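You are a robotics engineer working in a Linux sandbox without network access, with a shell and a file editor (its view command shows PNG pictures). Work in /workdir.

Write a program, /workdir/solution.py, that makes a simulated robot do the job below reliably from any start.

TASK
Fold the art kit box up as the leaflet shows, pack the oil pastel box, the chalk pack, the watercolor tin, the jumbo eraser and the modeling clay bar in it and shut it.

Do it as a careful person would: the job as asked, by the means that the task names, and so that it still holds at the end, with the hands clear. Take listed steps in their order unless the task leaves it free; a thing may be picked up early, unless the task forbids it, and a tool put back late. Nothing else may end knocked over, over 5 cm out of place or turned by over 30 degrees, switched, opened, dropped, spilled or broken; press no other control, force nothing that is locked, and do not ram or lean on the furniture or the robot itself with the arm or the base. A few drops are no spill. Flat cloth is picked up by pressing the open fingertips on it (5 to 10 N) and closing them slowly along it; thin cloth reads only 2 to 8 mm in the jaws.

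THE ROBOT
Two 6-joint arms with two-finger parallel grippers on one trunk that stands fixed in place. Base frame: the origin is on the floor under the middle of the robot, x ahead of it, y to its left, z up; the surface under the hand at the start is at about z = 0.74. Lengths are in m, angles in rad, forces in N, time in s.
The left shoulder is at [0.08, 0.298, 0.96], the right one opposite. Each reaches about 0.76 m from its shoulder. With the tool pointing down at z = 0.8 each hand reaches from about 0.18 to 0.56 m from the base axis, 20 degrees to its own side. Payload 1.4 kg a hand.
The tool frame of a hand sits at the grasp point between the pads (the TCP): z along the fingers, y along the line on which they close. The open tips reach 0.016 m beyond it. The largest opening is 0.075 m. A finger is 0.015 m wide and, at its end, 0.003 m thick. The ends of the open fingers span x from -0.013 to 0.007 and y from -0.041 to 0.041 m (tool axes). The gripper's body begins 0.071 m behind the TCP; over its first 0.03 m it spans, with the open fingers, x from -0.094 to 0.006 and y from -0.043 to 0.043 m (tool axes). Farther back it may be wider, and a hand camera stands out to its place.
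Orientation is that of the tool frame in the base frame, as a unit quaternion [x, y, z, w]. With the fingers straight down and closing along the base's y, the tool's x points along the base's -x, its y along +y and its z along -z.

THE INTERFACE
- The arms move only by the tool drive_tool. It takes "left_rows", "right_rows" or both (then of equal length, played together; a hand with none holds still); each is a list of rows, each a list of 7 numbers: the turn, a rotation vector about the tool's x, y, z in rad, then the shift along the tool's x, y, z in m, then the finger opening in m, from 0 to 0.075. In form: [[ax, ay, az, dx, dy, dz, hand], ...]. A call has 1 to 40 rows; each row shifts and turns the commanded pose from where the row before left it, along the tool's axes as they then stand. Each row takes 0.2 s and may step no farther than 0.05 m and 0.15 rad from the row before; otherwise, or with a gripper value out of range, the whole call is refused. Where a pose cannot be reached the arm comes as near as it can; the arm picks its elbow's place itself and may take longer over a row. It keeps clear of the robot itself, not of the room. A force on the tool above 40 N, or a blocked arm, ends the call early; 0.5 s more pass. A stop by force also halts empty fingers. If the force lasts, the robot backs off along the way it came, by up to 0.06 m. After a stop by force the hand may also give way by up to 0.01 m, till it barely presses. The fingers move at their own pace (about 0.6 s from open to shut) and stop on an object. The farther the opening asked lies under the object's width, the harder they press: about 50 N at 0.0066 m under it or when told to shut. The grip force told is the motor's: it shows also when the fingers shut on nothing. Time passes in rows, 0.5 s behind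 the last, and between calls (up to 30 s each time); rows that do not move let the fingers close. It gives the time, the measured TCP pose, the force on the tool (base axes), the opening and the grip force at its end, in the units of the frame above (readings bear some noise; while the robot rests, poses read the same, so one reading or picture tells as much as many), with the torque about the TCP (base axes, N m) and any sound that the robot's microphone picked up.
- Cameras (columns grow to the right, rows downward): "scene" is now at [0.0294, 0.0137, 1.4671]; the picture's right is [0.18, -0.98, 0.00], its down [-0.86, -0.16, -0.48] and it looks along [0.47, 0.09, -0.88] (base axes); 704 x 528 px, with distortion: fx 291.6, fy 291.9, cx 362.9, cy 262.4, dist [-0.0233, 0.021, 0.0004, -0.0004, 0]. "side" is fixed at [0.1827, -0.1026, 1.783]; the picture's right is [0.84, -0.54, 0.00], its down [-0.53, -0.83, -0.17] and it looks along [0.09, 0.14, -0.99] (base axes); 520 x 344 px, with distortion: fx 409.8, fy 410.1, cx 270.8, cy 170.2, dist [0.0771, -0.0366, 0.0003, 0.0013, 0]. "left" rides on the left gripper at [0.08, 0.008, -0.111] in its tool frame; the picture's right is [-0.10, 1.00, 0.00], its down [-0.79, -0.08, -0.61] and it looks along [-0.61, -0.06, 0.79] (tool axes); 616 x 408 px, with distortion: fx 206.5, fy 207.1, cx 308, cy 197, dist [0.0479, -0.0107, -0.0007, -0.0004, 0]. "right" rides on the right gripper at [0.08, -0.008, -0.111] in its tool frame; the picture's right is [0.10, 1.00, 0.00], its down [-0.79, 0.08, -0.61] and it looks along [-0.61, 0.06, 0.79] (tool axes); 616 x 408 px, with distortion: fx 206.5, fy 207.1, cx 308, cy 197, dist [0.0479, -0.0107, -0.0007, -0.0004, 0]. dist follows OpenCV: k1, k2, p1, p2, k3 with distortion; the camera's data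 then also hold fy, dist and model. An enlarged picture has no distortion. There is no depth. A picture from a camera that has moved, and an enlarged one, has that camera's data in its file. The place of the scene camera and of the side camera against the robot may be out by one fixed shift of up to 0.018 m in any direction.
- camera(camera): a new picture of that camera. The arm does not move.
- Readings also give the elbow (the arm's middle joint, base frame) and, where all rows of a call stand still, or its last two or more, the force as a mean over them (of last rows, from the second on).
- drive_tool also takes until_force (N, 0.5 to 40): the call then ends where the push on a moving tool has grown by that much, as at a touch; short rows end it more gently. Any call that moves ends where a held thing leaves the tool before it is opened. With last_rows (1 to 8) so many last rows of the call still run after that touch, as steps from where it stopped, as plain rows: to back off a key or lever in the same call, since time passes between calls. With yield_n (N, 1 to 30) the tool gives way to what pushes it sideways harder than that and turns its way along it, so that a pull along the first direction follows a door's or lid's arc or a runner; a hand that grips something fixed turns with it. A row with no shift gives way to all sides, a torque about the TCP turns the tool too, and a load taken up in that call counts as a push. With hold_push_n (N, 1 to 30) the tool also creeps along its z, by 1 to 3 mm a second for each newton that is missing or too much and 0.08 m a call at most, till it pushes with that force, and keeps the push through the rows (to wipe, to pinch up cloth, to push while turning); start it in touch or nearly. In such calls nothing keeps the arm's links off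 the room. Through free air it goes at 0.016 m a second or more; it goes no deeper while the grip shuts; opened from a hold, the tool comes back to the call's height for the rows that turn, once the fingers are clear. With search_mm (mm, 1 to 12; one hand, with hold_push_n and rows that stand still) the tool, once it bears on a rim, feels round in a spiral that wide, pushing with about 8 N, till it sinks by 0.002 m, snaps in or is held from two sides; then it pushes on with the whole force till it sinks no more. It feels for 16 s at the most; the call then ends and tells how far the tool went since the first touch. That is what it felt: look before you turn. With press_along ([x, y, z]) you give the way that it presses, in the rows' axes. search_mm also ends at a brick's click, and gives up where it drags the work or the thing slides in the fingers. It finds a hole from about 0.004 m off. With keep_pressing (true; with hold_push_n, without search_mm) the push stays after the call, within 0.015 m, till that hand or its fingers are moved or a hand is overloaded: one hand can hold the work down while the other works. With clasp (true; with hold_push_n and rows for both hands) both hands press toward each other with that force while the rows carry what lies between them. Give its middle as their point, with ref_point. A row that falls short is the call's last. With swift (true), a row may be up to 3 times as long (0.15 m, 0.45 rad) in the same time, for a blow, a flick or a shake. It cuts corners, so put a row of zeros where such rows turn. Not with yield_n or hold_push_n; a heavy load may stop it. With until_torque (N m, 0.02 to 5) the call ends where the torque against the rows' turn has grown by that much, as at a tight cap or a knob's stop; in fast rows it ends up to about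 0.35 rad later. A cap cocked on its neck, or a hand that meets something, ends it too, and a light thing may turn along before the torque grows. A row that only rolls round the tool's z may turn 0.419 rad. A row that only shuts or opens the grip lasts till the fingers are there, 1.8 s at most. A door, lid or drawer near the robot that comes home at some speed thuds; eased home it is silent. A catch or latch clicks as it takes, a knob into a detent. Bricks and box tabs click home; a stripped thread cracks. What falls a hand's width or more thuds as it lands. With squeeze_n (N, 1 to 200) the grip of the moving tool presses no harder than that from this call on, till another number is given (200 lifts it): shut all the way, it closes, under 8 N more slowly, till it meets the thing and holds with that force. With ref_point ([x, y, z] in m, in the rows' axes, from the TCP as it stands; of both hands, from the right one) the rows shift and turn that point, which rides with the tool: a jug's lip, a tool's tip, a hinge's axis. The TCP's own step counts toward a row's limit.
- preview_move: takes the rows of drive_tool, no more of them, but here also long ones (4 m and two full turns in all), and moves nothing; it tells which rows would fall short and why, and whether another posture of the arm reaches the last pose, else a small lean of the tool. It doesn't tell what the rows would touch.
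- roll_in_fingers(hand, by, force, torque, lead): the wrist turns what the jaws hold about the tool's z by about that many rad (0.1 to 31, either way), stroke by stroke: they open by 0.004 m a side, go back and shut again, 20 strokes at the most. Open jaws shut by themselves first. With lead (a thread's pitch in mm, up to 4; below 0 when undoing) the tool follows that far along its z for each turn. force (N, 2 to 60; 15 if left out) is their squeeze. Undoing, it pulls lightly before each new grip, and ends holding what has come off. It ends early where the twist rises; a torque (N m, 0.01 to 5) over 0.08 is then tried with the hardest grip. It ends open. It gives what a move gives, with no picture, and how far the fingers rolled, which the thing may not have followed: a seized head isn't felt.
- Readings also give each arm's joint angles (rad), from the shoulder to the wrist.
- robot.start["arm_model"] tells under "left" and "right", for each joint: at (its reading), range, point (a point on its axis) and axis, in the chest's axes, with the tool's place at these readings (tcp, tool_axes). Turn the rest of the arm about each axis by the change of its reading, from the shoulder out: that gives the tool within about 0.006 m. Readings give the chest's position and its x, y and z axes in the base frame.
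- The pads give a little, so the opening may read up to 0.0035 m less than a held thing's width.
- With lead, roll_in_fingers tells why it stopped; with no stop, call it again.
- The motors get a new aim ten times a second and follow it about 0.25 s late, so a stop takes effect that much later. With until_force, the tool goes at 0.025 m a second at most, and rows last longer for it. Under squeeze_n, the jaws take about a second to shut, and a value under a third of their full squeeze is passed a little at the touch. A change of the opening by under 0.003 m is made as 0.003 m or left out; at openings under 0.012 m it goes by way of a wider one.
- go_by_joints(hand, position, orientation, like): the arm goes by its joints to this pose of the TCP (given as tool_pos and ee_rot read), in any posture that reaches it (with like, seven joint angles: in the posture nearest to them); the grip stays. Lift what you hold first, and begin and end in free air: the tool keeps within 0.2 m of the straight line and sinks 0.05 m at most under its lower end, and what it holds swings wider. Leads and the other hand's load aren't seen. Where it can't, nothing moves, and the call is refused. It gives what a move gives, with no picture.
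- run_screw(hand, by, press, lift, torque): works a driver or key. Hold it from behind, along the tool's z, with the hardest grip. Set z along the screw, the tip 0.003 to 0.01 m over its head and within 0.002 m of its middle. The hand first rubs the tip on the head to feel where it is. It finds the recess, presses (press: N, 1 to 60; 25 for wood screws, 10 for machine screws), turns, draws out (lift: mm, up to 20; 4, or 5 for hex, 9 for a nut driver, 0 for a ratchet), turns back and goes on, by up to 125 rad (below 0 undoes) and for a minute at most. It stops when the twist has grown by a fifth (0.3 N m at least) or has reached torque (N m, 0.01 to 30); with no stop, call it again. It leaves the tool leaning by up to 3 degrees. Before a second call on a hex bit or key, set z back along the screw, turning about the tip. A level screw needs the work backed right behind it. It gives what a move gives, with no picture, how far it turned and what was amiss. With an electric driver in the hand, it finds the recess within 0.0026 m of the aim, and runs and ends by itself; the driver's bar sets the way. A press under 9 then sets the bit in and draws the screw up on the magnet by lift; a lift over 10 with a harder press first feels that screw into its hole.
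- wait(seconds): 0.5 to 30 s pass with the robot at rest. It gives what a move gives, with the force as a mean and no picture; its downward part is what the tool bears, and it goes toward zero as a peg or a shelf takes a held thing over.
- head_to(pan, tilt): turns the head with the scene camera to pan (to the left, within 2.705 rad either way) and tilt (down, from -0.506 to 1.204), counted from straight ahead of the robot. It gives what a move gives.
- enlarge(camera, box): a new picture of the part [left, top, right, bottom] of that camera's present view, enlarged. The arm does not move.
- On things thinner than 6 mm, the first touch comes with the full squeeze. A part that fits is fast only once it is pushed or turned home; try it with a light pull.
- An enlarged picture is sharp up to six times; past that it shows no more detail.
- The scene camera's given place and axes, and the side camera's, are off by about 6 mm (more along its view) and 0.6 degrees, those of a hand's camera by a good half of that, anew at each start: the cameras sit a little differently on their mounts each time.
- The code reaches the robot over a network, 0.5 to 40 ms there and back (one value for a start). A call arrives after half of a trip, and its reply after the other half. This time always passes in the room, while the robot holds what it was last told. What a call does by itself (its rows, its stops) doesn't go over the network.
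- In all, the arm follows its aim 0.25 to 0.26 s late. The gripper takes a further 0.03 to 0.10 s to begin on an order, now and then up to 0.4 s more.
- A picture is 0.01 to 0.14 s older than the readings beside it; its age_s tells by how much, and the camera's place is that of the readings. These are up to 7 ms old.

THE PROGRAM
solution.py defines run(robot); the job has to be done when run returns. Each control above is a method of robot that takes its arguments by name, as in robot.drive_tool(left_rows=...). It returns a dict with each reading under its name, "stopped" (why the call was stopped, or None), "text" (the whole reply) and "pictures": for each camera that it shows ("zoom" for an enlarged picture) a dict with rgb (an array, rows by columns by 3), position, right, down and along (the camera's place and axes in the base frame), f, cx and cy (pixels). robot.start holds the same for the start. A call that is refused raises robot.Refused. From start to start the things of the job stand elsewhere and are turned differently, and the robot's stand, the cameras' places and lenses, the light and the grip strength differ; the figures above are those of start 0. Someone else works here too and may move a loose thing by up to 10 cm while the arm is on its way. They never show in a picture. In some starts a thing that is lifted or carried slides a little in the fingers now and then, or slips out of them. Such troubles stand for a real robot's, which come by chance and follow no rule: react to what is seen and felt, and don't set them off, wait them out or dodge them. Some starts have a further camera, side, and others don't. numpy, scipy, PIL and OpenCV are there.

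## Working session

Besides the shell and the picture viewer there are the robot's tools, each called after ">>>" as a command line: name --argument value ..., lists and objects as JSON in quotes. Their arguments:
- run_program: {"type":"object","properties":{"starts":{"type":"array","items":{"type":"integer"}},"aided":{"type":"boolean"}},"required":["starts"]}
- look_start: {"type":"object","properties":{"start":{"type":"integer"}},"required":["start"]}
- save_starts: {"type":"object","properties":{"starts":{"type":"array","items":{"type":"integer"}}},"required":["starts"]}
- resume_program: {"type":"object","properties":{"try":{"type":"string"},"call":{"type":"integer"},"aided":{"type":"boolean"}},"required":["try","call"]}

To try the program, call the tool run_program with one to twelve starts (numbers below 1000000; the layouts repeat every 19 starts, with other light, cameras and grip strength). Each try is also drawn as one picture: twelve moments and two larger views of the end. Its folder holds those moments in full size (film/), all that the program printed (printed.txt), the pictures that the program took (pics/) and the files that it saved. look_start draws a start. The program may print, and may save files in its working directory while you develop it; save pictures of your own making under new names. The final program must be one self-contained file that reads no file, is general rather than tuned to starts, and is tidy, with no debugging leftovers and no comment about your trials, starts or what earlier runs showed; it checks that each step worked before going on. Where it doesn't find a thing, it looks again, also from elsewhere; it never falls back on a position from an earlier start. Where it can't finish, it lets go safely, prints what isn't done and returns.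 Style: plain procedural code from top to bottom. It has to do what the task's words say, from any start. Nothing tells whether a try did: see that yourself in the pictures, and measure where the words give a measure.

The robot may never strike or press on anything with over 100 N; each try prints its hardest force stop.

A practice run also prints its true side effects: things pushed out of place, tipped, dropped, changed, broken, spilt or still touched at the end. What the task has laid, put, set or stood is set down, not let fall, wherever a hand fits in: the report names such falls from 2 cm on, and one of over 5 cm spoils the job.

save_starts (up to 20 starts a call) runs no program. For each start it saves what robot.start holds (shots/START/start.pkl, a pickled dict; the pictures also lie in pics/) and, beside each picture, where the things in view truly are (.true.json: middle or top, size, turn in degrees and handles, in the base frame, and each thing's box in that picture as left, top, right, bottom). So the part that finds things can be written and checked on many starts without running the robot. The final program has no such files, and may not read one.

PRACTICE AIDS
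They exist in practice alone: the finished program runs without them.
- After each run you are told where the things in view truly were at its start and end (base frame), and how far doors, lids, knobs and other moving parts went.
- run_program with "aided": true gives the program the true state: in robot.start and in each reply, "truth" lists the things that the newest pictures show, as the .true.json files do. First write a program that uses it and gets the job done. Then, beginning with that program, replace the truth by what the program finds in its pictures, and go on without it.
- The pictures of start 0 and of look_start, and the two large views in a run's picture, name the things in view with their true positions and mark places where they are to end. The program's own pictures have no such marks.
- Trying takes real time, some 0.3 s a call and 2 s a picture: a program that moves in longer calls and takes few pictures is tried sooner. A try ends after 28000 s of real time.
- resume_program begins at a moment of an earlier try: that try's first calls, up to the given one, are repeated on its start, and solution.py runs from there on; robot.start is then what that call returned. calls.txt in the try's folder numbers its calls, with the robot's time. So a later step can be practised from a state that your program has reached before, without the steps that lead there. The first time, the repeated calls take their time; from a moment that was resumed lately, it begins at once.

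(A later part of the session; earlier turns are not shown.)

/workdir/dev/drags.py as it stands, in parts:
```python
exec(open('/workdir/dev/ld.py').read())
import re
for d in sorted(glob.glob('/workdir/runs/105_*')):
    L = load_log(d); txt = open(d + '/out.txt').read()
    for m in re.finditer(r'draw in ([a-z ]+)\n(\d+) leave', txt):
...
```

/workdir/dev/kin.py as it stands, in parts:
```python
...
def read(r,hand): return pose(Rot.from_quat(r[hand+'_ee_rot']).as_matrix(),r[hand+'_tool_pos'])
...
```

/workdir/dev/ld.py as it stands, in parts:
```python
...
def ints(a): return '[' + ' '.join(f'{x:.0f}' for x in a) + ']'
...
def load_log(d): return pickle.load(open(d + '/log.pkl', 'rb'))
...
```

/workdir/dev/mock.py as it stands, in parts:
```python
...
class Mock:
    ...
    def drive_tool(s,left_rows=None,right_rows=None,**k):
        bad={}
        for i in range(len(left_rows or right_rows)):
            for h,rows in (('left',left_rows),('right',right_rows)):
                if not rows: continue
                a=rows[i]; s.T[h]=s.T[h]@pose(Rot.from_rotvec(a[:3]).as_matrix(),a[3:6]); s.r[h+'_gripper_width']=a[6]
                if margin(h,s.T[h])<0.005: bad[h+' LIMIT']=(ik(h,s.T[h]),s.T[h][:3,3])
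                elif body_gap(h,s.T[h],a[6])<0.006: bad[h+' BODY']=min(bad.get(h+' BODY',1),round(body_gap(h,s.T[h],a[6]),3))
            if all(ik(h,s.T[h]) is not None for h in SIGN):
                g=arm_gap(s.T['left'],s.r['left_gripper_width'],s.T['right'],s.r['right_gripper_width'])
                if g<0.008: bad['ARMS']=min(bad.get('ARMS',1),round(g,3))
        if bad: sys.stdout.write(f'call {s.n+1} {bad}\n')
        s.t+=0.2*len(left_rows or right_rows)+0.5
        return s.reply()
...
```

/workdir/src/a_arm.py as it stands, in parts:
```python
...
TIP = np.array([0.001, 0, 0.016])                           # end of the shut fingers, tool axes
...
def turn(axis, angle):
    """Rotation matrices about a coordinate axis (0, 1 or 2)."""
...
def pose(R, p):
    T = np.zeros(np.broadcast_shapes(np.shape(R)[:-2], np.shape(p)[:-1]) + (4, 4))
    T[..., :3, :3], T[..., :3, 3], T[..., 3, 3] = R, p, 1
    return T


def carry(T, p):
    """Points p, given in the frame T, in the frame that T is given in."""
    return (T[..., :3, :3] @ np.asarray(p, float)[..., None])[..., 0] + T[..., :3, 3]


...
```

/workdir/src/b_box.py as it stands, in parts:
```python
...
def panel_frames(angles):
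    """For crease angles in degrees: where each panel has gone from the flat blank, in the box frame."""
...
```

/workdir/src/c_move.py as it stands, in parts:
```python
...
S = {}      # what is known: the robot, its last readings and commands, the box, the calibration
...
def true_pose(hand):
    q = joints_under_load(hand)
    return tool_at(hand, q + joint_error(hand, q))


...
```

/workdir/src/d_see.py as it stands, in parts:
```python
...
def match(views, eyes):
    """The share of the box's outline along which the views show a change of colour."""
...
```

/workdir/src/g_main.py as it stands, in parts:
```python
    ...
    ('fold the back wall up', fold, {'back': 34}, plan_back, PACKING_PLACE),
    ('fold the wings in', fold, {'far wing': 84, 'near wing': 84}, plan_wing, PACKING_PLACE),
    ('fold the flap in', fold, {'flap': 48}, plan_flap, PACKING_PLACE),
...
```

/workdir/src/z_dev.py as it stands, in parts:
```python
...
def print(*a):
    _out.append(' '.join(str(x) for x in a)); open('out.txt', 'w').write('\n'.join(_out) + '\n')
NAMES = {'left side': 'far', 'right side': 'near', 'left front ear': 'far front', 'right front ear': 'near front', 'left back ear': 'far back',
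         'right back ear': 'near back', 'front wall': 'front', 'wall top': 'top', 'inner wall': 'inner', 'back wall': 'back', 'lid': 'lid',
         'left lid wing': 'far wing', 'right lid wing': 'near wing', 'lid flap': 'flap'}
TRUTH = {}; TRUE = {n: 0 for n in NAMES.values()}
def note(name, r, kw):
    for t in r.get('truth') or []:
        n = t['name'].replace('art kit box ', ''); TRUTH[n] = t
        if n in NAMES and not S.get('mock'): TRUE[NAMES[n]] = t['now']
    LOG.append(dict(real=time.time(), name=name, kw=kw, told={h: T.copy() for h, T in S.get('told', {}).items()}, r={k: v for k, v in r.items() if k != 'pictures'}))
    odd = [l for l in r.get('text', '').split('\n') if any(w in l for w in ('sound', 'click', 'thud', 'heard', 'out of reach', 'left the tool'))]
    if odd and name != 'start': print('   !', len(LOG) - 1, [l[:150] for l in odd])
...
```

```bash
cd /workdir; cat dev/ld.py | head -60; sed -n 120,162p src/z_dev.py
```

```text
# load the src files with a start-9 calibration, for offline planning
import sys, numpy as np
exec(''.join(open(f'/workdir/src/{n}.py').read() for n in ('a_arm', 'b_box', 'c_move', 'd_see', 'e_fold', 'f_pack', 'g_main')))
np.set_printoptions(precision=2, suppress=True, linewidth=200)
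def ints(a): return '[' + ' '.join(f'{x:.0f}' for x in a) + ']'
S['offset'] = {h: np.zeros(6) for h in HANDS}
S['sag'] = {h: np.radians([0, 0.1, 0.1, 0.5, 0, 0]) for h in HANDS}
S['packed'] = set(); S['supplies'] = {}; S['mat'] = {}; S['leaflet'] = pose(np.eye(3), [0.9, 0, 0.74]); S['leaflet width'] = 0.4
S['failures'] = 0; S['dice'] = np.random.default_rng(0)
S['floor'] = {'left': 0, 'right': 0}
def place(x, y, a): S['box'] = pose(turn(2, np.radians(a)), [x, y, 0.74])
DONE = {'far': 90, 'near': 90, 'far front': 90, 'near front': 90, 'far back': 83, 'near back': 83, 'front': 90, 'top': 82, 'inner': 98}
S['angles'] = {n: 0 for n in PANELS} | DONE
import pickle, time, copy, glob
def load_views(d):
    V = pickle.load(open(d + '/views.pkl', 'rb'))
    for v in V:
        v['rgb'] = cv2.imdecode(v['png'], 1); v['light'] = np.log(v['rgb'].mean(2, dtype=np.float32) + 20)
    return V
def load_log(d): return pickle.load(open(d + '/log.pkl', 'rb'))
def drawn(v, box, row, eye, w=None):
    fr = frames_for(row); seen = np.flatnonzero(np.any(rim_in_sight(box, fr, eye, np.arange(len(RIM))), 0)); sp, ways = rim_pixels(v, box, fr, eye, seen)
    c = contrast(v, sp, ways, 2); ok = in_picture(v, sp); im = cv2.resize(v['rgb'], None, fx=2, fy=2, interpolation=cv2.INTER_CUBIC)
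    for p, k in zip(sp[ok], c[ok]): cv2.circle(im, (int(p[0] * 2), int(p[1] * 2)), 2, (0, 255, 0) if k > 0.3 else (255, 0, 0), -1)
    return im
sys.path.insert(0, '/workdir/dev'); from viz import montage

import sys
_go = go
def go(paths, *a, **k):
    f = sys._getframe(1)
    if f.f_code.co_name == 'move': f = f.f_back
    try: _go(paths, *a, **k)
    finally:
        if f.f_code.co_name not in ('travel', 'press_on'):
            L = f.f_locals; stops = L.get('stops') if isinstance(L.get('stops'), dict) else L.get('way') or L.get('right') or {}
            tag = [n for n, path in stops.items() if any(p is q[-1] for p in path for q in paths.values())]
            if tag != ['land'] or f.f_code.co_name == 'pack':
                if tag != ['leave'] or f.f_code.co_name != 'make_stroke': st(tag[-1] if tag else 'off' if f.f_code.co_name == 'make_stroke' else f.f_code.co_name)
_best_plan = best_plan
def best_plan(planner, names, best, moves):
    t = time.process_time(); p, goal = _best_plan(planner, names, best, moves)
    print('==', S['reading']['time'], names[0], p.get('after') if goal is None else f"move {goal[0,3]:.3f} {goal[1,3]:.3f} {np.degrees(np.arctan2(goal[1,0], goal[0,0])):.0f}", f'{time.process_time() - t:.0f}s')
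    if goal is None and 'stops' in p:
        T = p['stops']['near'][0]['T']
        print('plan', round(p['cost'], 2), p['hand'], ints(in_box(carry(T, TIP))), (S['box'][:3, :3].T @ T[:3, [0, 2]]).T.round(2).tolist(), p['spot'], p['R'][:, [0, 2]].T.round(2).tolist())
    return p, goal
_let_go = let_go
def let_go(): print('trouble:', len(LOG) - 1, sys.exc_info()[1]); _let_go()
_pack = pack
def pack(name):
    print('==', S['reading']['time'], 'pack', name)
    try: _pack(name)
    except NoPosture as e: print('  no posture', e); raise
_draw_in = draw_in
def draw_in(name): print('==', S['reading']['time'], 'draw in', name); _draw_in(name)
_plan_packing = plan_packing
def plan_packing(name):
    p = _plan_packing(name)
    if sys._getframe(1).f_code.co_name == 'pack': print('way', name, ints(1000 * S['supplies'][name][:2, 3]), item_error(name), p['hand'], round(p['cost'], 1))
    return p
_rehearse = rehearse
def rehearse(*parts):
    try: _rehearse(*parts)
    except Trouble as e: print('rehearsal', sys._getframe(1).f_code.co_name, str(e)[:150]); raise
def job(steps=None):
    for k, (_, action, *arguments) in enumerate(STEPS):
        if k >= S.get('stage', 0) and (steps is None or k in steps):
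            S['stage'] = k; globals()[action.__name__](*arguments)
```

```bash
cd /workdir; cat > dev/wingerr.py <<'E'
exec(open('/workdir/dev/ld.py').read())
import re
for d in sorted(glob.glob('/workdir/runs/107_start*')):
    L = load_log(d); txt = open(d + '/out.txt').read().split('\n'); cur = None
    for l in txt:
        if l.startswith('=='): cur = l
        m = re.match(r'(\d+) fold', l)
        if m and cur and 'wing\':' in cur:
            k = int(m[1]); e = L[k]
            if 'S' not in e: continue
            S.update(e['S']); S['reading'] = e['r']; TRUE = e['TRUE']
            T = {t['name'].replace('art kit box ', ''): t for t in e['r'].get('truth') or []}
            if 'art kit box' not in T: continue
            t = T['art kit box']; a = [np.radians(t['yaw'] - 180)]
            if 'right side' in T: a.append(np.arctan2(-T['right side']['axis'][0], T['right side']['axis'][1]))
            if 'front wall' in T: a.append(np.arctan2(T['front wall']['axis'][1], T['front wall']['axis'][0]))
            B = S['gauge'] @ pose(turn(2, np.angle(np.exp(1j * np.array(a)).sum())), [*t['centre'][:2], 0.74])
            name = 'near wing' if 'near wing\':' in cur else 'far wing'
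            tip = 1000 * carry(np.linalg.inv(B), carry(true_pose('right'), TIP))
            F = panel_frames(TRUE); w = carry(np.linalg.inv(F[name]), tip); ld = carry(np.linalg.inv(F['lid']), tip)
            if TRUE[name] > 100: print(d[-2:], name, round(TRUE[name]), 'in wing', ints([abs(w[0]) - 107, w[1], w[2] - 1.5]), 'in lid', ints([abs(ld[0]) - 107, ld[1], ld[2] - 1.5]), 'w', round(1000 * e['r']['right_gripper_width']), 'lid' in T, 'back wall' in T)
E
python3 dev/wingerr.py; grep -n "STIFFNESS =\|^LAG\|^FLEX\|^SAG" src/a_arm.py
```

```text
38 far wing 129 in wing [27 -276 1] in lid [-18 -276 20] w 2 True True
38 far wing 158 in wing [7 -276 -1] in lid [-6 -276 4] w 7 True True
38 near wing 127 in wing [31 -269 -0] in lid [-19 -269 25] w 2 True True
38 near wing 172 in wing [10 -276 2] in lid [-10 -276 -0] w 5 True True
39 far wing 129 in wing [22 -276 4] in lid [-17 -276 15] w 2 True False
39 far wing 172 in wing [4 -279 -6] in lid [-3 -279 7] w 3 False False
39 near wing 128 in wing [29 -268 -1] in lid [-17 -268 23] w 2 True False
39 near wing 120 in wing [26 -272 2] in lid [-14 -272 22] w 2 True True
39 near wing 172 in wing [8 -269 6] in lid [-9 -269 -5] w 5 True False
41 far wing 130 in wing [23 -275 0] in lid [-15 -275 18] w 2 True True
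41 far wing 172 in wing [11 -277 -0] in lid [-11 -277 2] w 5 True True
41 near wing 126 in wing [32 -267 -0] in lid [-19 -267 26] w 2 True True
41 near wing 172 in wing [3 -269 -7] in lid [-2 -269 7] w 3 True False
43 far wing 129 in wing [29 -273 -6] in lid [-13 -273 26] w 2 True False
43 far wing 170 in wing [7 -279 -7] in lid [-5 -279 8] w 5 False False
43 near wing 127 in wing [33 -272 0] in lid [-20 -272 26] w 2 True True
43 near wing 172 in wing [15 -278 3] in lid [-16 -278 -0] w 5 True True
44 far wing 129 in wing [21 -272 -0] in lid [-13 -272 16] w 2 True True
44 far wing 172 in wing [6 -278 -0] in lid [-6 -278 1] w 5 True True
44 near wing 117 in wing [31 -276 3] in lid [-16 -276 26] w 2 True True
44 near wing 172 in wing [16 -282 5] in lid [-16 -282 -3] w 5 True True
49 far wing 129 in wing [25 -275 -1] in lid [-14 -275 20] w 2 True True
49 far wing 172 in wing [7 -276 2] in lid [-7 -276 -1] w 5 False True
49 near wing 128 in wing [25 -266 2] in lid [-17 -266 18] w 2 True True
49 near wing 172 in wing [14 -271 0] in lid [-14 -271 2] w 5 True False
53 far wing 129 in wing [24 -275 2] in lid [-17 -275 18] w 2 True False
53 far wing 164 in wing [9 -278 -7] in lid [-7 -278 9] w 6 False False
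53 near wing 128 in wing [30 -273 -0] in lid [-18 -273 24] w 2 True False
53 near wing 128 in wing [28 -265 0] in lid [-18 -265 22] w 2 True True
53 near wing 172 in wing [7 -266 13] in lid [-9 -266 -12] w 5 True False
54 far wing 130 in wing [24 -281 -1] in lid [-14 -281 19] w 2 True True
54 far wing 171 in wing [6 -280 -2] in lid [-6 -280 3] w 5 True True
54 near wing 127 in wing [29 -275 1] in lid [-19 -275 22] w 2 True True
54 near wing 172 in wing [14 -282 3] in lid [-14 -282 -1] w 5 True True
55 far wing 129 in wing [25 -269 0] in lid [-16 -269 19] w 2 True True
55 far wing 166 in wing [6 -274 -1] in lid [-6 -274 3] w 5 True True
55 near wing 128 in wing [27 -266 -1] in lid [-16 -266 21] w 2 True True
55 near wing 172 in wing [11 -266 1] in lid [-11 -266 0] w 6 True True
56 far wing 129 in wing [25 -275 0] in lid [-16 -275 20] w 2 True True
56 far wing 172 in wing [9 -280 -0] in lid [-9 -280 2] w 4 False True
56 near wing 128 in wing [20 -269 5] in lid [-16 -269 13] w 2 True False
56 near wing 128 in wing [27 -274 -0] in lid [-16 -274 21] w 2 True False
61 far wing 129 in wing [22 -275 -2] in lid [-13 -275 19] w 2 True True
61 far wing 172 in wing [8 -278 2] in lid [-8 -278 -1] w 5 False True
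61 near wing 127 in wing [29 -269 3] in lid [-19 -269 21] w 2 True True
61 near wing 171 in wing [15 -274 -15] in lid [-12 -274 18] w 4 False True
20:STIFFNESS = np.array([80, 80, 80, 10, 10.5, 10])            # of the joints' drives, N m / rad
21:FLEX = np.radians([0.05, 0.05, 0.06, 0.4, 0.4, 0.4])        # give beyond the encoders, rad / N m
22:SAG = np.radians([0, 0.1, 0.1, 0.5, 0, 0])                  # the same under the arm's own weight
23:LAG = np.radians([0.32, 0.8, 0.55, 0.45, 0.45, 0.42])       # by which friction holds a joint back
```

```bash
cd /workdir; for d in runs/10[0-6]_*; do awk -v d=$d '/^== .*\{.near wing.: 99/{p=1} p&&/^plan/{a=$0} p&&/ fold /{sub(/\|l [^|]*\|r/,"|r"); print substr(d,6), substr(a,1,82), substr($0,index($0,"e["),100)} /^look/{p=0}' $d/out.txt; done | cut -c1-200; grep -l "wing_press_stops" runs/*/solution.py | head -3; grep -ln "wing" src/x*.py
```

```text
104_start22 plan 6.45 right [-184 -210 171] [[-0.63, 0.77, -0.11], [0.44, 0.24, -0.87]] [-50.  e[-5 -3 -9] F[-4 -6 8] w6 |box [23 4 1] -23 0 back=32 lid=21 near_wing=172
104_start28 plan 3.34 right [-178 -190 184] [[-0.41, 0.91, -0.05], [0.29, 0.08, -0.95]] [-50.  e[-3 0 -6] F[-4 -6 10] w5 |box [2 -3 1] -16 0 near_wing=172
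104_start28 plan 2.84 right [-164 -196 192] [[0.2, -0.92, -0.34], [0.05, 0.36, -0.93]] [-50. - e[4 1 -0] F[-2 -2 2] w0 |box [79 -267 1] -317 0 
104_start28 plan 3.01 right [-164 -196 192] [[0.2, -0.92, -0.34], [0.05, 0.36, -0.93]] [-50. - e[4 1 -1] F[-2 -2 2] w0 |box [69 -275 1] -317 0 
104_start28 plan 5.49 right [-164 -196 192] [[0.2, -0.92, -0.34], [0.05, 0.36, -0.93]] [-50. - e[4 -1 -1] F[-1 -1 0] w0 |box [79 -267 1] -317 0 
104_start35 plan 2.16 right [-166 -164 198] [[0.18, -0.98, 0.04], [0.1, -0.02, -0.99]] [-50. - e[-2 2 3] F[5 2 -2] w5 |box [-5 -1 1] -27 0 lid=28 near_wing=171
104_start42 plan 1.59 right [-173 -179 197] [[0.48, -0.86, -0.15], [0.13, 0.24, -0.96]] [ 0. 1 e[-1 -5 -3] F[3 2 -2] w5 |box [5 4 1] -28 0 near_wing=172
runs/078_start9/solution.py
runs/079_start9/solution.py
runs/080_start9/solution.py
src/x12.py
src/x3.py
src/x4.py
src/x5.py
src/x6.py
src/x7.py
```

```bash
cd /workdir; for d in runs/07[5-9]_* runs/08* runs/09* ; do if grep -q "wing" $d/out.txt 2>/dev/null; then echo "## $d $(grep -c . $d/out.txt)"; grep -h "near_wing\|near wing" $d/out.txt | cut -c1-170 | head -8; fi; done | head -90; sed -n '/^def wing_press_stops/,/^def /p' runs/078_start9/solution.py
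```

```text
## runs/078_start9 25
40 fold |l [-1 5 6] e[-1 -5 3] F[0 0 -21] w0 |r [-94 -155 167] e[2 2 0] F[-0 0 -0] w2 |box [0 -0 1] -30 0 back=39 lid=29 near_wing=111
41 fold |l [-2 5 6] e[-2 -5 3] F[0 1 -21] w0 |r [-86 -158 166] e[3 2 1] F[-1 0 -1] w2 |box [0 -0 1] -30 0 back=40 lid=28 near_wing=127
43 off |l [-7 8 6] e[-7 -2 -7] F[0 0 2] w0 |box [0 -0 1] -30 0 back=42 near_wing=70
box 0.397 -0.099 -30 far=89 near=89 far_front=90 near_front=90 far_back=85 near_back=85 front=90 top=82 inner=97 back=42 lid=26 far_wing=71 near_wing=70 flap=-1
## runs/079_start9 26
6 push |l [-1 -56 7] e[-1 -6 4] F[2 1 -21] w0 |r [132 -153 170] e[-1 0 -2] F[0 -1 1] w52 |box [0 -0 1] -30 0 far=89 near=89 far_front=90 near_front=90 far_back=85 near_ba
24 fold |l [-56 -55 6] e[-6 -5 3] F[-2 1 -21] w0 |r [-93 -165 170] e[-8 4 7] F[8 4 -7] w13 |box [0 -0 1] -30 0 back=39 lid=34 near_wing=145
25 fold |l [-56 -55 6] e[-6 -5 3] F[-2 1 -20] w0 |r [-93 -183 159] e[-8 -8 -1] F[6 4 -6] w4 |box [0 -0 1] -30 0 far_back=84 near_back=84 back=35 lid=36 near_wing=172
30 off |l [-57 -51 7] e[-7 -1 -6] F[0 1 2] w0 |box [0 -0 1] -30 0 near_wing=100
box 0.397 -0.099 -30 far=89 near=89 far_front=90 near_front=90 far_back=82 near_back=83 front=90 top=82 inner=97 back=15 lid=25 far_wing=100 near_wing=100 flap=38
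## runs/080_start9 54
6 down |l [-153 300 9] e[-1 -2 -1] F[-0 0 2] w66 |box [0 -0 1] -30 0 far=90 near=90 far_front=90 near_front=90 far_back=82 near_back=83 front=90 top=82 inner=97 back=15 l
59 set |box [0 -2 1] -29 0 far_back=86 near_back=86 back=48 lid=54 near_wing=99
box 0.397 -0.102 -29 far=89 near=89 far_front=90 near_front=90 far_back=86 near_back=86 front=90 top=84 inner=95 back=48 lid=54 far_wing=99 near_wing=99 flap=-4
## runs/081_start9 21
6 push |l [-60 -32 24] e[-0 -4 3] F[0 0 -10] w0 |r [-1 -279 146] e[-1 0 -2] F[0 -0 2] w60 |box [0 0 1] -30 0 far=90 near=89 far_front=90 near_front=90 far_back=82 near_ba
box 0.400 -0.094 -26 far=89 near=89 far_front=90 near_front=90 far_back=90 near_back=90 front=90 top=82 inner=97 back=88 lid=94 far_wing=100 near_wing=100 flap=85
## runs/088_start9 68
TROUBLE 115 could not fold: far wing, near wing
## runs/089_start9 81
== 715.6 near wing {'near wing': 70, 'back': np.float64(35.55230795131823)}
== 719.3 near wing {'near wing': 70, 'back': np.float64(35.453468916560716)}
== 723.1 near wing {'near wing': 70, 'back': np.float64(35.608049474728205)}
== 727.2 near wing {'near wing': 70, 'back': np.float64(35.666977006397765)}
== 731.2 near wing {'near wing': 70, 'back': np.float64(35.699272763353385)}
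== 735.3 near wing {'near wing': 70, 'back': np.float64(35.737683243044195)}
== 739.1 near wing {'near wing': 70, 'back': np.float64(35.75843104478451)}
== 743.1 near wing {'near wing': 70, 'back': np.float64(35.78148022832098)}
## runs/090_start9 2
## runs/091_start9 130
== 717.7 near wing {'near wing': 70, 'back': np.float64(42.70811300787546)}
68 fold |l [-3 -20 3] e[-3 0 0] F[0 0 -20] w0 |r [-88 -164 166] e[2 1 -0] F[-0 -0 1] w2 |box [2 -4 1] -25 0 lid=22 near_wing=127
70 off |l [-9 -17 3] e[-9 3 -10] F[-1 -1 3] w0 |box [1 -5 1] -25 0 near_wing=69
look 7 @74 m0.71 0.408 -0.080 -25 back=53(42) lid=7(19) far_front=101(90) near_wing=48(69) near_front=104(90) | err [-4 2] -1.2
== 749.9 near wing {'near wing': 70, 'back': np.float64(52.656502948921286)}
look 8 @84 m0.79 0.411 -0.084 -24 top=86(81) back=41(36) lid=14(19) far_front=101(90) near_wing=107(69) near_front=104(90) | err [0 -1] -0.5
look 9 @94 m0.86 0.411 -0.084 -25 top=86(81) back=5(3) lid=19(22) flap=58(56) far_front=101(90) near_wing=107(69) near_front=104(90) | err [1 -1] -0.7
look 10 @117 m0.85 0.412 -0.085 -25 top=86(81) far_front=101(90) near_wing=107(69) near_front=104(90) | err [0 -1] -0.8
## runs/094_start18 314
== 694.7 near wing {'near wing': 70, 'back': np.float64(42.67900743898788)}
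280 fold |l [-6 -25 3] e[-6 -5 -0] F[0 1 -20] w0 |r [-87 -173 161] e[2 -1 -3] F[-1 -1 2] w2 |box [7 8 1] -29 0 near_wing=128
282 off |l [-8 -23 11] e[-8 -3 -3] F[0 0 1] w0 |box [7 8 1] -29 0 back=42 near_wing=70
look 21 @287 m0.75 0.420 -0.085 -30 back=44(42) far_front=82(90) near_wing=68(70) near_front=82(90) | err [-0 0] -0.2
== 732.5 near wing {'near wing': 100, 'back': np.float64(44.25639887726483)}
look 22 @298 m0.79 0.419 -0.085 -30 back=44(42) far_front=81(90) near_wing=68(70) near_front=104(90) | err [1 0] -0.3
== 769.3 near wing {'near wing': 100, 'back': np.float64(44.47753067477973)}
look 23 @309 m0.81 0.419 -0.085 -30 back=43(43) far_front=81(90) near_wing=72(70) near_front=104(90) | err [-0 1] -0.3
## runs/094_start9 142
look 15 @231 m0.66 0.395 -0.144 -6 front=55(90) top=40(81) inner=2(98) back=24(20) lid=23(23) flap=45(0) far_wing=9(0) far_front=55(90) far_back=108(83) near=97(90) near_
look 16 @238 m0.72 0.420 -0.072 -23 front=72(90) top=93(81) inner=4(98) back=37(20) lid=-4(23) flap=49(0) far_wing=14(0) far_front=-44(90) far_back=100(83) near_wing=13(0
look 17 @245 m0.74 0.403 -0.076 -25 front=77(90) top=91(81) inner=2(98) back=27(18) lid=7(24) flap=43(0) far_wing=14(0) far_front=-46(90) far_back=99(84) near_wing=8(0) n
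look 18 @250 m0.79 0.405 -0.070 -25 front=83(90) top=92(81) inner=2(98) back=20(18) lid=16(24) flap=31(0) far_wing=17(0) far_front=-51(90) far_back=94(84) near_wing=8(0) 
look 19 @255 m0.85 0.407 -0.069 -25 top=93(81) inner=2(98) back=14(18) lid=25(24) flap=20(0) far_wing=18(0) far_front=-51(90) far_back=83(84) near_wing=8(0) near_back=92(
look 20 @259 m0.84 0.407 -0.069 -25 top=93(81) inner=2(98) flap=20(0) far_wing=18(0) far_front=-51(90) near_wing=8(0) near_back=92(85) | err [1 -3] -0.4
look 21 @263 m0.84 0.407 -0.069 -25 top=94(81) inner=2(98) flap=19(0) far_wing=17(0) far_front=-51(90) near_wing=7(0) near_back=92(85) | err [1 -3] -0.3
look 22 @268 m0.85 0.407 -0.068 -25 top=95(81) inner=2(98) flap=17(0) far_wing=16(0) far_front=-52(90) far_back=89(84) near_wing=11(0) near_back=92(85) | err [1 -2] -0.5
## runs/095_start9 80
look 0 @4 m0.94 0.411 -0.084 -24 far_front=90(90) near_wing=75(69) near_front=90(90) | err [1 -0] -0.7
== 751.2 near wing move
look 1 @10 m0.95 0.437 -0.076 -28 near_wing=75(69) | err [0 0] -0.6
== 771.8 near wing {'near wing': 99}
14 fold |l [-52 -46 3] e[-2 4 -0] F[-3 -0 -19] w0 |r [-95 -201 138] e[-12 -12 -10] F[5 6 -6] w3 |box [7 2 1] -25 0 near_back=84 back=31 lid=31 near_wing=139
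16 off |l [-56 -45 5] e[-6 5 -8] F[-1 -1 2] w0 |box [7 2 1] -25 0 near_back=86 back=39 near_wing=79
look 2 @20 m0.93 0.443 -0.074 -24 lid=23(25) near_wing=79(79) | err [-0 -1] -0.4
== 802.7 near wing {'near wing': 99}
## runs/096_start9 39
== 775.0 near wing {'near wing': 99}
14 fold |l [-55 -50 3] e[-5 -0 0] F[-2 0 -20] w0 |r [-125 -165 168] e[1 3 1] F[1 -0 -0] w20 |box [3 -3 1] -32 0 near_wing=70
15 fold |l [-55 -50 3] e[-5 -0 0] F[-2 0 -20] w0 |r [-106 -162 170] e[4 4 2] F[2 -0 -0] w24 |box [3 -3 1] -32 0 near_wing=96
16 fold |l [-55 -50 3] e[-5 -0 0] F[-2 0 -20] w0 |r [-104 -165 173] e[3 3 6] F[3 -0 -2] w39 |box [3 -3 1] -32 0 near_wing=100
17 fold |l [-55 -50 3] e[-5 -0 0] F[-2 0 -20] w0 |r [-100 -168 173] e[5 1 8] F[4 1 -4] w46 |box [3 -3 1] -32 0 back=37 near_wing=92
18 fold |l [-54 -50 3] e[-4 0 -0] F[-2 0 -20] w0 |r [-91 -174 172] e[9 -1 8] F[2 -1 0] w39 |box [3 -3 1] -32 0 far_back=84 near_back=84 back=26 lid=17 near_wing=70
19 fold |l [-54 -50 3] e[-4 0 0] F[-2 0 -20] w0 |r [-76 -181 172] e[13 -2 12] F[3 2 -3] w26 |box [3 -3 1] -32 0 near_wing=69
23 off |l [-56 -47 4] e[-6 3 -9] F[-0 -1 3] w0 |box [3 -3 1] -32 0 back=26 near_wing=66
## runs/097_start9 57
look 0 @4 m0.93 0.411 -0.084 -24 far_front=90(90) near_wing=75(69) near_front=90(90) | err [1 -0] -0.4
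look 1 @10 m0.94 0.416 -0.076 -31 near_wing=75(69) | err [0 0] -0.5
== 775.9 near wing {'near wing': 99}
15 fold |l [-56 -51 3] e[-6 -1 0] F[-2 0 -20] w0 |r [-113 -165 170] e[1 3 4] F[2 -0 -1] w34 |box [3 -4 1] -32 0 back=40 lid=20 near_wing=85
16 fold |l [-56 -51 3] e[-6 -1 0] F[-2 0 -20] w0 |r [-112 -165 170] e[1 4 5] F[2 -0 -1] w40 |box [3 -4 1] -32 0 near_wing=89
18 fold |l [-56 -51 3] e[-6 -1 0] F[-2 0 -20] w0 |r [-109 -172 170] e[2 2 6] F[2 -1 0] w44 |box [3 -4 1] -32 0 near_wing=91
19 fold |l [-56 -51 3] e[-6 -1 0] F[-2 0 -20] w0 |r [-95 -174 169] e[4 0 6] F[4 0 -1] w36 |box [3 -4 1] -32 0 near_wing=113
20 fold |l [-56 -51 3] e[-6 -1 0] F[-2 0 -20] w0 |r [-90 -174 166] e[-1 5 6] F[6 0 -2] w23 |box [3 -4 1] -32 0 back=39 lid=26 near_wing=133
## runs/098_start9 17
box 0.413 -0.090 -31 far=90 near=89 far_front=90 near_front=90 far_back=89 near_back=89 front=90 top=81 inner=98 back=87 lid=88 far_wing=97 near_wing=98 flap=97 {'kit': '
## runs/099_start9 22
box 0.421 -0.074 -27 far=89 near=89 far_front=90 near_front=90 far_back=84 near_back=84 front=90 top=81 inner=98 back=30 lid=35 far_wing=97 near_wing=98 flap=34 {'kit': '
def wing_press_stops(side, tilt, facing):
    """One finger goes behind the lid; the other pushes the wing over and presses it flat against the lid."""
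    out, (up, inward) = U if side == 'far' else -U, lid_axes()
    root = on_panel('lid', (107 * out[0], -279 + tilt / 4))
    R = axes(-swing(tilt, up, out), facing * swing(tilt, out, -up))

    def at(beyond, over, w, push=0, lift=0):
        return stop(root + (beyond + 6) * out + over * inward + lift * up, R, w, -push * out, np.sign(R[:, 1] @ inward))

    return dict(near=[at(38, 30, 52, lift=45)], push=[at(38, 30, 52), at(20, 30, 52)],
                fold=[at(0, 32, 46, 2.8), at(-14, 30, 36, 5.5), at(-24, 24, 26, 5), at(-28, 12, 12, 2)] + [at(-28, 5, 0)] * 15,
                leave=[at(-26, 25, 30), at(-10, 48, 60), at(10, 55, 70), at(25, 55, 70, lift=45)])


def flap_stops(along, u, slant, lean):
```

```bash
cd /workdir; for r in 095 096 097; do sed -n '/^def wing_press_stops/,/^def /p' runs/${r}_start9/solution.py | grep -v '"""' | head -22; grep "plan\| push\| fold\| off" runs/${r}_start9/out.txt | sed 's/|l [^|]*|r/|r/' | cut -c1-150 | head -14; done; ls runs/096_start9/pics | head -60 | tr '\n' ' '; ls runs/107_start56/pics | wc -l; ls runs/107_start56/pics | grep "^36[01]"
```

```text
plan carry left [-111 -0 76]
plan 1.45 right [-150 -215 186] [[-0.82, 0.29, -0.5], [0.57, 0.41, -0.71]] [-50. -50.   3.] [[0.48, 0.83, -0.28], [-0.14, -0.24, -0.96]]
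13 push |r [-137 -167 164] e[-3 4 5] F[1 1 -2] w50 |box [3 -4 1] -28 0 
14 fold |r [-95 -201 138] e[-12 -12 -10] F[5 6 -6] w3 |box [7 2 1] -25 0 near_back=84 back=31 lid=31 near_wing=139
16 off |l [-56 -45 5] e[-6 5 -8] F[-1 -1 2] w0 |box [7 2 1] -25 0 near_back=86 back=39 near_wing=79
plan 1.49 right [-150 -207 189] [[-0.82, 0.25, -0.51], [0.57, 0.36, -0.73]] [-50. -50.   3.] [[-0.93, -0.34, -0.13], [0.14, 0.0, -0.99]]
23 push |r [-137 -162 161] e[-3 2 1] F[1 1 -1] w50 |box [3 -4 1] -25 0 lid=25
24 fold |r [-93 -187 146] e[-9 -4 -5] F[3 3 -3] w5 |box [4 -3 1] -24 0 far_back=85 near_back=84 back=32 lid=35 near_wing=172
26 off |l [-53 -49 8] e[-3 1 -5] F[-0 -0 2] w0 |box [4 -3 1] -24 0 back=36 near_wing=97
plan 0.62 right [0 -254 247] [[-1.0, 0.0, 0.0], [0.0, 0.49, -0.87]] [  0. -10.   3.] [[-0.14, 0.96, -0.26], [0.14, -0.24, -0.96]]
33 push |l [-3 -11 2] e[-3 -1 -1] F[-0 -0 -11] w0 |box [4 -4 1] -24 0 lid=24
34 fold |r [0 -282 94] e[0 6 2] F[-0 -3 -2] w2 |box [4 -4 1] -24 0 back=1 flap=110
36 off |r [-1 -314 148] e[-1 5 1] F[0 -1 0] w50 |box [4 -4 1] -24 0 flap=56
plan 1.07 right [0 -384 107] [[-1.0, -0.0, 0.0], [0.0, 0.83, -0.56]] [  0. -10.   3.] [[-0.87, -0.28, -0.4], [0.35, 0.2, -0.91]]
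plan carry left [-111 0 76]
plan 1.72 right [-163 -178 200] [[0.2, -0.95, -0.25], [0.05, 0.26, -0.96]] [-50. -50.   3.] [[-0.5, 0.86, -0.12], [-0.0, -0.14, -0.99]]
13 push |r [-154 -166 169] e[-2 1 2] F[0 0 -2] w20 |box [3 -3 1] -32 0 
14 fold |r [-125 -165 168] e[1 3 1] F[1 -0 -0] w20 |box [3 -3 1] -32 0 near_wing=70
15 fold |r [-106 -162 170] e[4 4 2] F[2 -0 -0] w24 |box [3 -3 1] -32 0 near_wing=96
16 fold |r [-104 -165 173] e[3 3 6] F[3 -0 -2] w39 |box [3 -3 1] -32 0 near_wing=100
17 fold |r [-100 -168 173] e[5 1 8] F[4 1 -4] w46 |box [3 -3 1] -32 0 back=37 near_wing=92
18 fold |r [-91 -174 172] e[9 -1 8] F[2 -1 0] w39 |box [3 -3 1] -32 0 far_back=84 near_back=84 back=26 lid=17 near_wing=70
19 fold |r [-76 -181 172] e[13 -2 12] F[3 2 -3] w26 |box [3 -3 1] -32 0 near_wing=69
20 fold |r [-81 -186 163] e[4 1 8] F[3 2 -3] w13 |box [3 -3 1] -32 0 
21 fold |r [-87 -190 152] e[-2 1 -1] F[1 0 -1] w0 |box [3 -3 1] -32 0 back=27
23 off |l [-56 -47 4] e[-6 3 -9] F[-0 -1 3] w0 |box [3 -3 1] -32 0 back=26 near_wing=66
plan 0.54 right [0 -320 190] [[-1.0, -0.0, 0.0], [-0.0, 0.74, -0.67]] [  0. -10.   3.] [[0.18, 0.95, -0.27], [-0.0, -0.28, -0.96]]
30 push |r [-2 -280 154] e[-2 3 -2] F[-0 -3 2] w60 |box [3 -4 1] -32 0 lid=16
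plan carry left [-111 0 76]
plan 1.64 right [-167 -183 188] [[0.48, -0.86, -0.19], [0.13, 0.28, -0.95]] [-50. -50.   3.] [[-0.99, 0.01, -0.12], [0.12, 0.07, -0.99]]
13 push |r [-151 -166 168] e[-3 2 1] F[1 -0 -1] w34 |box [3 -4 1] -32 0 
14 fold |r [-128 -166 170] e[-1 2 4] F[1 -0 -1] w34 |box [3 -4 1] -32 0 
15 fold |r [-113 -165 170] e[1 3 4] F[2 -0 -1] w34 |box [3 -4 1] -32 0 back=40 lid=20 near_wing=85
16 fold |r [-112 -165 170] e[1 4 5] F[2 -0 -1] w40 |box [3 -4 1] -32 0 near_wing=89
17 fold |r [-111 -169 170] e[2 2 5] F[2 -0 -0] w44 |box [3 -4 1] -32 0 
18 fold |r [-109 -172 170] e[2 2 6] F[2 -1 0] w44 |box [3 -4 1] -32 0 near_wing=91
19 fold |r [-95 -174 169] e[4 0 6] F[4 0 -1] w36 |box [3 -4 1] -32 0 near_wing=113
20 fold |r [-90 -174 166] e[-1 5 6] F[6 0 -2] w23 |box [3 -4 1] -32 0 back=39 lid=26 near_wing=133
23 fold |r [-88 -185 157] e[-5 2 1] F[5 -0 -0] w11 |box [3 -2 1] -32 0 back=36 lid=28 near_wing=156
24 fold |r [-88 -197 147] e[-5 -6 -6] F[3 1 -0] w4 |box [3 -2 1] -32 0 far_back=85 near_back=84 back=30 lid=33 near_wing=172
26 off |l [-56 -50 6] e[-6 -0 -7] F[0 -0 2] w0 |box [3 -2 1] -32 0 back=35 near_wing=98
plan 0.55 right [0 -262 241] [[-1.0, -0.0, 0.0], [-0.0, 0.52, -0.86]] [  0. -10.   3.] [[0.18, 0.95, -0.27], [-0.0, -0.28, -0.96]]
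581_zoom.json 581_zoom.png 584_zoom.json 584_zoom.png 585_zoom.json 585_zoom.png 586_zoom.json 586_zoom.png 593_zoom.json 593_zoom.png 594_zoom.json 594_zoom.png 595_zoom.json 595_zoom.png 625_zoom.json 625_zoom.png 626_zoom.json 626_zoom.png 627_zoom.json 627_zoom.png 643_zoom.json 643_zoom.png 644_zoom.json 644_zoom.png 645_zoom.json 645_zoom.png 675_zoom.json 675_zoom.png 676_zoom.json 676_zoom.png 677_zoom.json 677_zoom.png 294
360_zoom.json
360_zoom.png
361_zoom.json
361_zoom.png
```

```bash
cd /workdir; awk '/^look 25/{p=1} p' runs/107_start61/out.txt | cut -c1-210 | tail -n +8 | head -90
```

```text
found 340 {'chalk': '[265 144]err [3 0] -1', 'jumbo': '[398 158]err [0 -2] 0', 'clay': '[453 176]err [-1 -3] 2', 'pastel': '[187 148]err [4 1] -3'} missing {'watercolor tin'}
found 341 {} missing set()
== 944.2 pack chalk pack
way chalk pack [265 144] err [3 0] -1 left 0.9
way chalk pack [265 144] err [3 0] -1 left 0.9
344 down |l [-254 99 6] e[-1 0 -0] F[1 -0 -1] w66 |box [2 6 1] -33 0 lid=20
345 grip |l [-255 98 6] e[-1 -1 -1] F[0 0 -1] w44 |box [2 6 1] -33 0 
346 lower |l [34 -16 5] e[-4 -1 -8] F[-0 0 1] w44 |box [2 6 1] -33 0 
347 land |l [35 -16 -1] e[-3 -1 -4] F[-0 0 -1] w44 |box [2 6 1] -33 0 
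348 leave |l [37 -15 65] e[-1 0 -6] F[-1 -0 1] w49 |box [3 6 1] -33 0 
== 966.4 pack modeling clay bar
way modeling clay bar [453 176] err [-1 -4] 2 left 0.9
way modeling clay bar [455 189] err [1 9] 0 left 0.9
351 down |l [-120 243 2] e[0 1 -4] F[-1 0 1] w50 |box [3 6 1] -33 0 
352 grip |l [-121 242 0] e[-1 0 -6] F[-1 0 3] w28 |box [3 6 1] -33 0 
353 lower |l [18 -63 6] e[-4 -1 -7] F[-1 0 2] w28 |box [3 6 1] -33 0 
354 land |l [18 -64 -1] e[-4 -2 -3] F[1 0 -2] w28 |box [3 6 1] -33 0 
355 leave |l [21 -62 62] e[-1 -0 -8] F[-1 0 2] w33 |box [3 6 1] -33 0 
== 989.9 pack oil pastel box
  no posture no posture found
== 989.9 pack jumbo eraser
way jumbo eraser [398 158] err [0 -3] 0 left 0.0
way jumbo eraser [401 164] err [3 3] 0 left 0.0
358 down |l [-151 191 2] e[-0 -0 -4] F[-0 -0 1] w48 |box [3 6 1] -33 0 
359 grip |l [-152 191 1] e[-1 -0 -6] F[-0 -1 3] w25 |box [3 6 1] -33 0 
360 lower |l [-56 42 8] e[0 -3 -4] F[-0 1 1] w25 |box [3 6 1] -33 0 
361 land |l [-56 42 -2] e[0 -3 -5] F[-0 1 -1] w25 |box [3 6 1] -33 0 
362 leave |l [-56 43 64] e[0 -2 -7] F[0 0 -0] w31 |box [3 6 1] -33 0 
== 1011.3 draw in oil pastel box
364 leave |l [-216 149 31] e[2 5 -4] F[-0 -1 0] w0 |box [3 6 1] -33 0 
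look 27 @368 m0.96 0.421 -0.079 -34  | err [-0 -2] -0.2
found 375 {'pastel': '[209 149]err [3 -1] -1'} missing {'watercolor tin'}
found 376 {'clay': '[407 -146]err [-0 1] -1', 'chalk': '[440 -113]err [-1 -0] 0', 'jumbo': '[399 -15]err [-1 -0] 0'} missing set()
== 1043.2 pack oil pastel box
  no posture no posture found
== 1043.2 draw in oil pastel box
378 leave |l [-226 144 34] e[0 5 -2] F[0 -1 1] w0 |box [3 6 1] -33 0 
look 28 @382 m0.96 0.421 -0.079 -34  | err [-0 -2] -0.2
found 389 {'pastel': '[241 154]err [3 0] 0'} missing {'watercolor tin'}
found 390 {'clay': '[407 -146]err [-0 1] -1', 'chalk': '[440 -113]err [-1 -0] -1', 'jumbo': '[399 -15]err [-1 -0] -1'} missing set()
== 1073.7 pack oil pastel box
way oil pastel box [241 154] err [3 0] 0 left 1.1
way oil pastel box [242 152] err [4 -2] 0 left 0.8
393 down |l [-277 94 5] e[0 0 -2] F[-0 -0 0] w72 |box [3 6 1] -33 0 
394 grip |l [-280 92 4] e[-3 -1 -2] F[0 0 1] w50 |box [3 6 1] -33 0 
395 lower |l [-60 -28 7] e[-2 0 -5] F[-0 0 2] w50 |box [3 6 1] -33 0 
396 land |l [-60 -27 -2] e[-2 1 -5] F[-0 -0 0] w50 |box [3 6 1] -33 0 
397 leave |l [-58 -27 65] e[-0 1 -5] F[-1 0 2] w55 |box [2 5 1] -33 0 
look 29 @401 m0.96 0.420 -0.079 -34  | err [-0 -1] -0.1
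found 408 {} missing {'watercolor tin'}
found 409 {'clay': '[407 -146]err [-1 1] -1', 'chalk': '[439 -113]err [-2 -1] 0', 'pastel': '[354 -67]err [-1 0] -1', 'jumbo': '[398 -15]err [-1 -1] -1'} missing set()
look 30 @413 m0.96 0.420 -0.079 -34  | err [-0 -1] -0.1
found 420 {} missing {'watercolor tin'}
found 421 {'clay': '[407 -147]err [-1 0] -2', 'chalk': '[439 -113]err [-2 -1] 0', 'pastel': '[354 -67]err [-1 1] -1', 'jumbo': '[398 -15]err [-1 -1] -1'} missing set()
look 31 @425 m0.96 0.420 -0.079 -34  | err [-0 -1] -0.1
found 432 {} missing {'watercolor tin'}
found 433 {'clay': '[407 -147]err [-1 0] -2', 'chalk': '[440 -113]err [-1 -1] 0', 'pastel': '[354 -67]err [-1 1] -1', 'jumbo': '[398 -15]err [-1 -0] -1'} missing set()
look 32 @437 m0.96 0.420 -0.079 -34  | err [-0 -1] -0.1
found 444 {} missing {'watercolor tin'}
found 445 {'clay': '[407 -147]err [-1 0] -2', 'chalk': '[439 -113]err [-2 -1] 0', 'pastel': '[354 -67]err [-1 1] -1', 'jumbo': '[398 -15]err [-1 -1] -1'} missing set()
look 33 @449 m0.96 0.420 -0.079 -34  | err [-0 -1] -0.2
found 456 {} missing {'watercolor tin'}
found 457 {'clay': '[407 -147]err [-1 0] -2', 'chalk': '[439 -113]err [-2 -1] 0', 'pastel': '[354 -67]err [-1 0] -1', 'jumbo': '[398 -15]err [-1 -1] -1'} missing set()
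look 34 @461 m0.96 0.420 -0.079 -34  | err [0 -1] -0.2
found 468 {} missing {'watercolor tin'}
found 469 {'clay': '[407 -147]err [-1 0] -2', 'chalk': '[439 -113]err [-2 -1] 0', 'pastel': '[355 -67]err [-0 1] -1', 'jumbo': '[398 -15]err [-1 -0] -1'} missing set()
look 35 @473 m0.96 0.420 -0.079 -34  | err [0 -1] -0.2
found 480 {} missing {'watercolor tin'}
found 481 {'clay': '[407 -147]err [-1 0] -2', 'chalk': '[439 -113]err [-3 -1] 0', 'pastel': '[354 -67]err [-1 0] -1', 'jumbo': '[398 -15]err [-2 -1] -1'} missing set()
look 36 @485 m0.96 0.420 -0.079 -34  | err [0 -1] -0.2
found 492 {} missing {'watercolor tin'}
found 493 {'clay': '[407 -147]err [-1 0] -2', 'chalk': '[439 -113]err [-2 -1] 0', 'pastel': '[354 -67]err [-1 0] -1', 'jumbo': '[398 -15]err [-1 -1] -1'} missing set()
look 37 @497 m0.96 0.420 -0.079 -34  | err [0 -1] -0.2
found 504 {} missing {'watercolor tin'}
found 505 {'clay': '[407 -147]err [-1 0] -2', 'chalk': '[439 -113]err [-3 -1] 0', 'pastel': '[354 -67]err [-1 0] -1', 'jumbo': '[398 -15]err [-2 -1] -1'} missing set()
look 38 @509 m0.96 0.420 -0.079 -34  | err [0 -1] -0.2
found 516 {} missing {'watercolor tin'}
found 517 {'clay': '[407 -146]err [-1 1] -1', 'chalk': '[439 -113]err [-2 -1] 0', 'pastel': '[354 -67]err [-1 1] -1', 'jumbo': '[398 -15]err [-1 -1] -1'} missing set()
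TROUBLE 517 could not pack the watercolor tin
end t 1277.6
box 0.425 -0.076 -33 far=89 near=89 far_front=90 near_front=90 far_back=82 near_back=82 front=90 top=82 inner=97 back=4 lid=19 far_wing=98 near_wing=97 flap=56 {'kit': '[425 -76]', 'pastel': '[360 -65]', 'chalk
```

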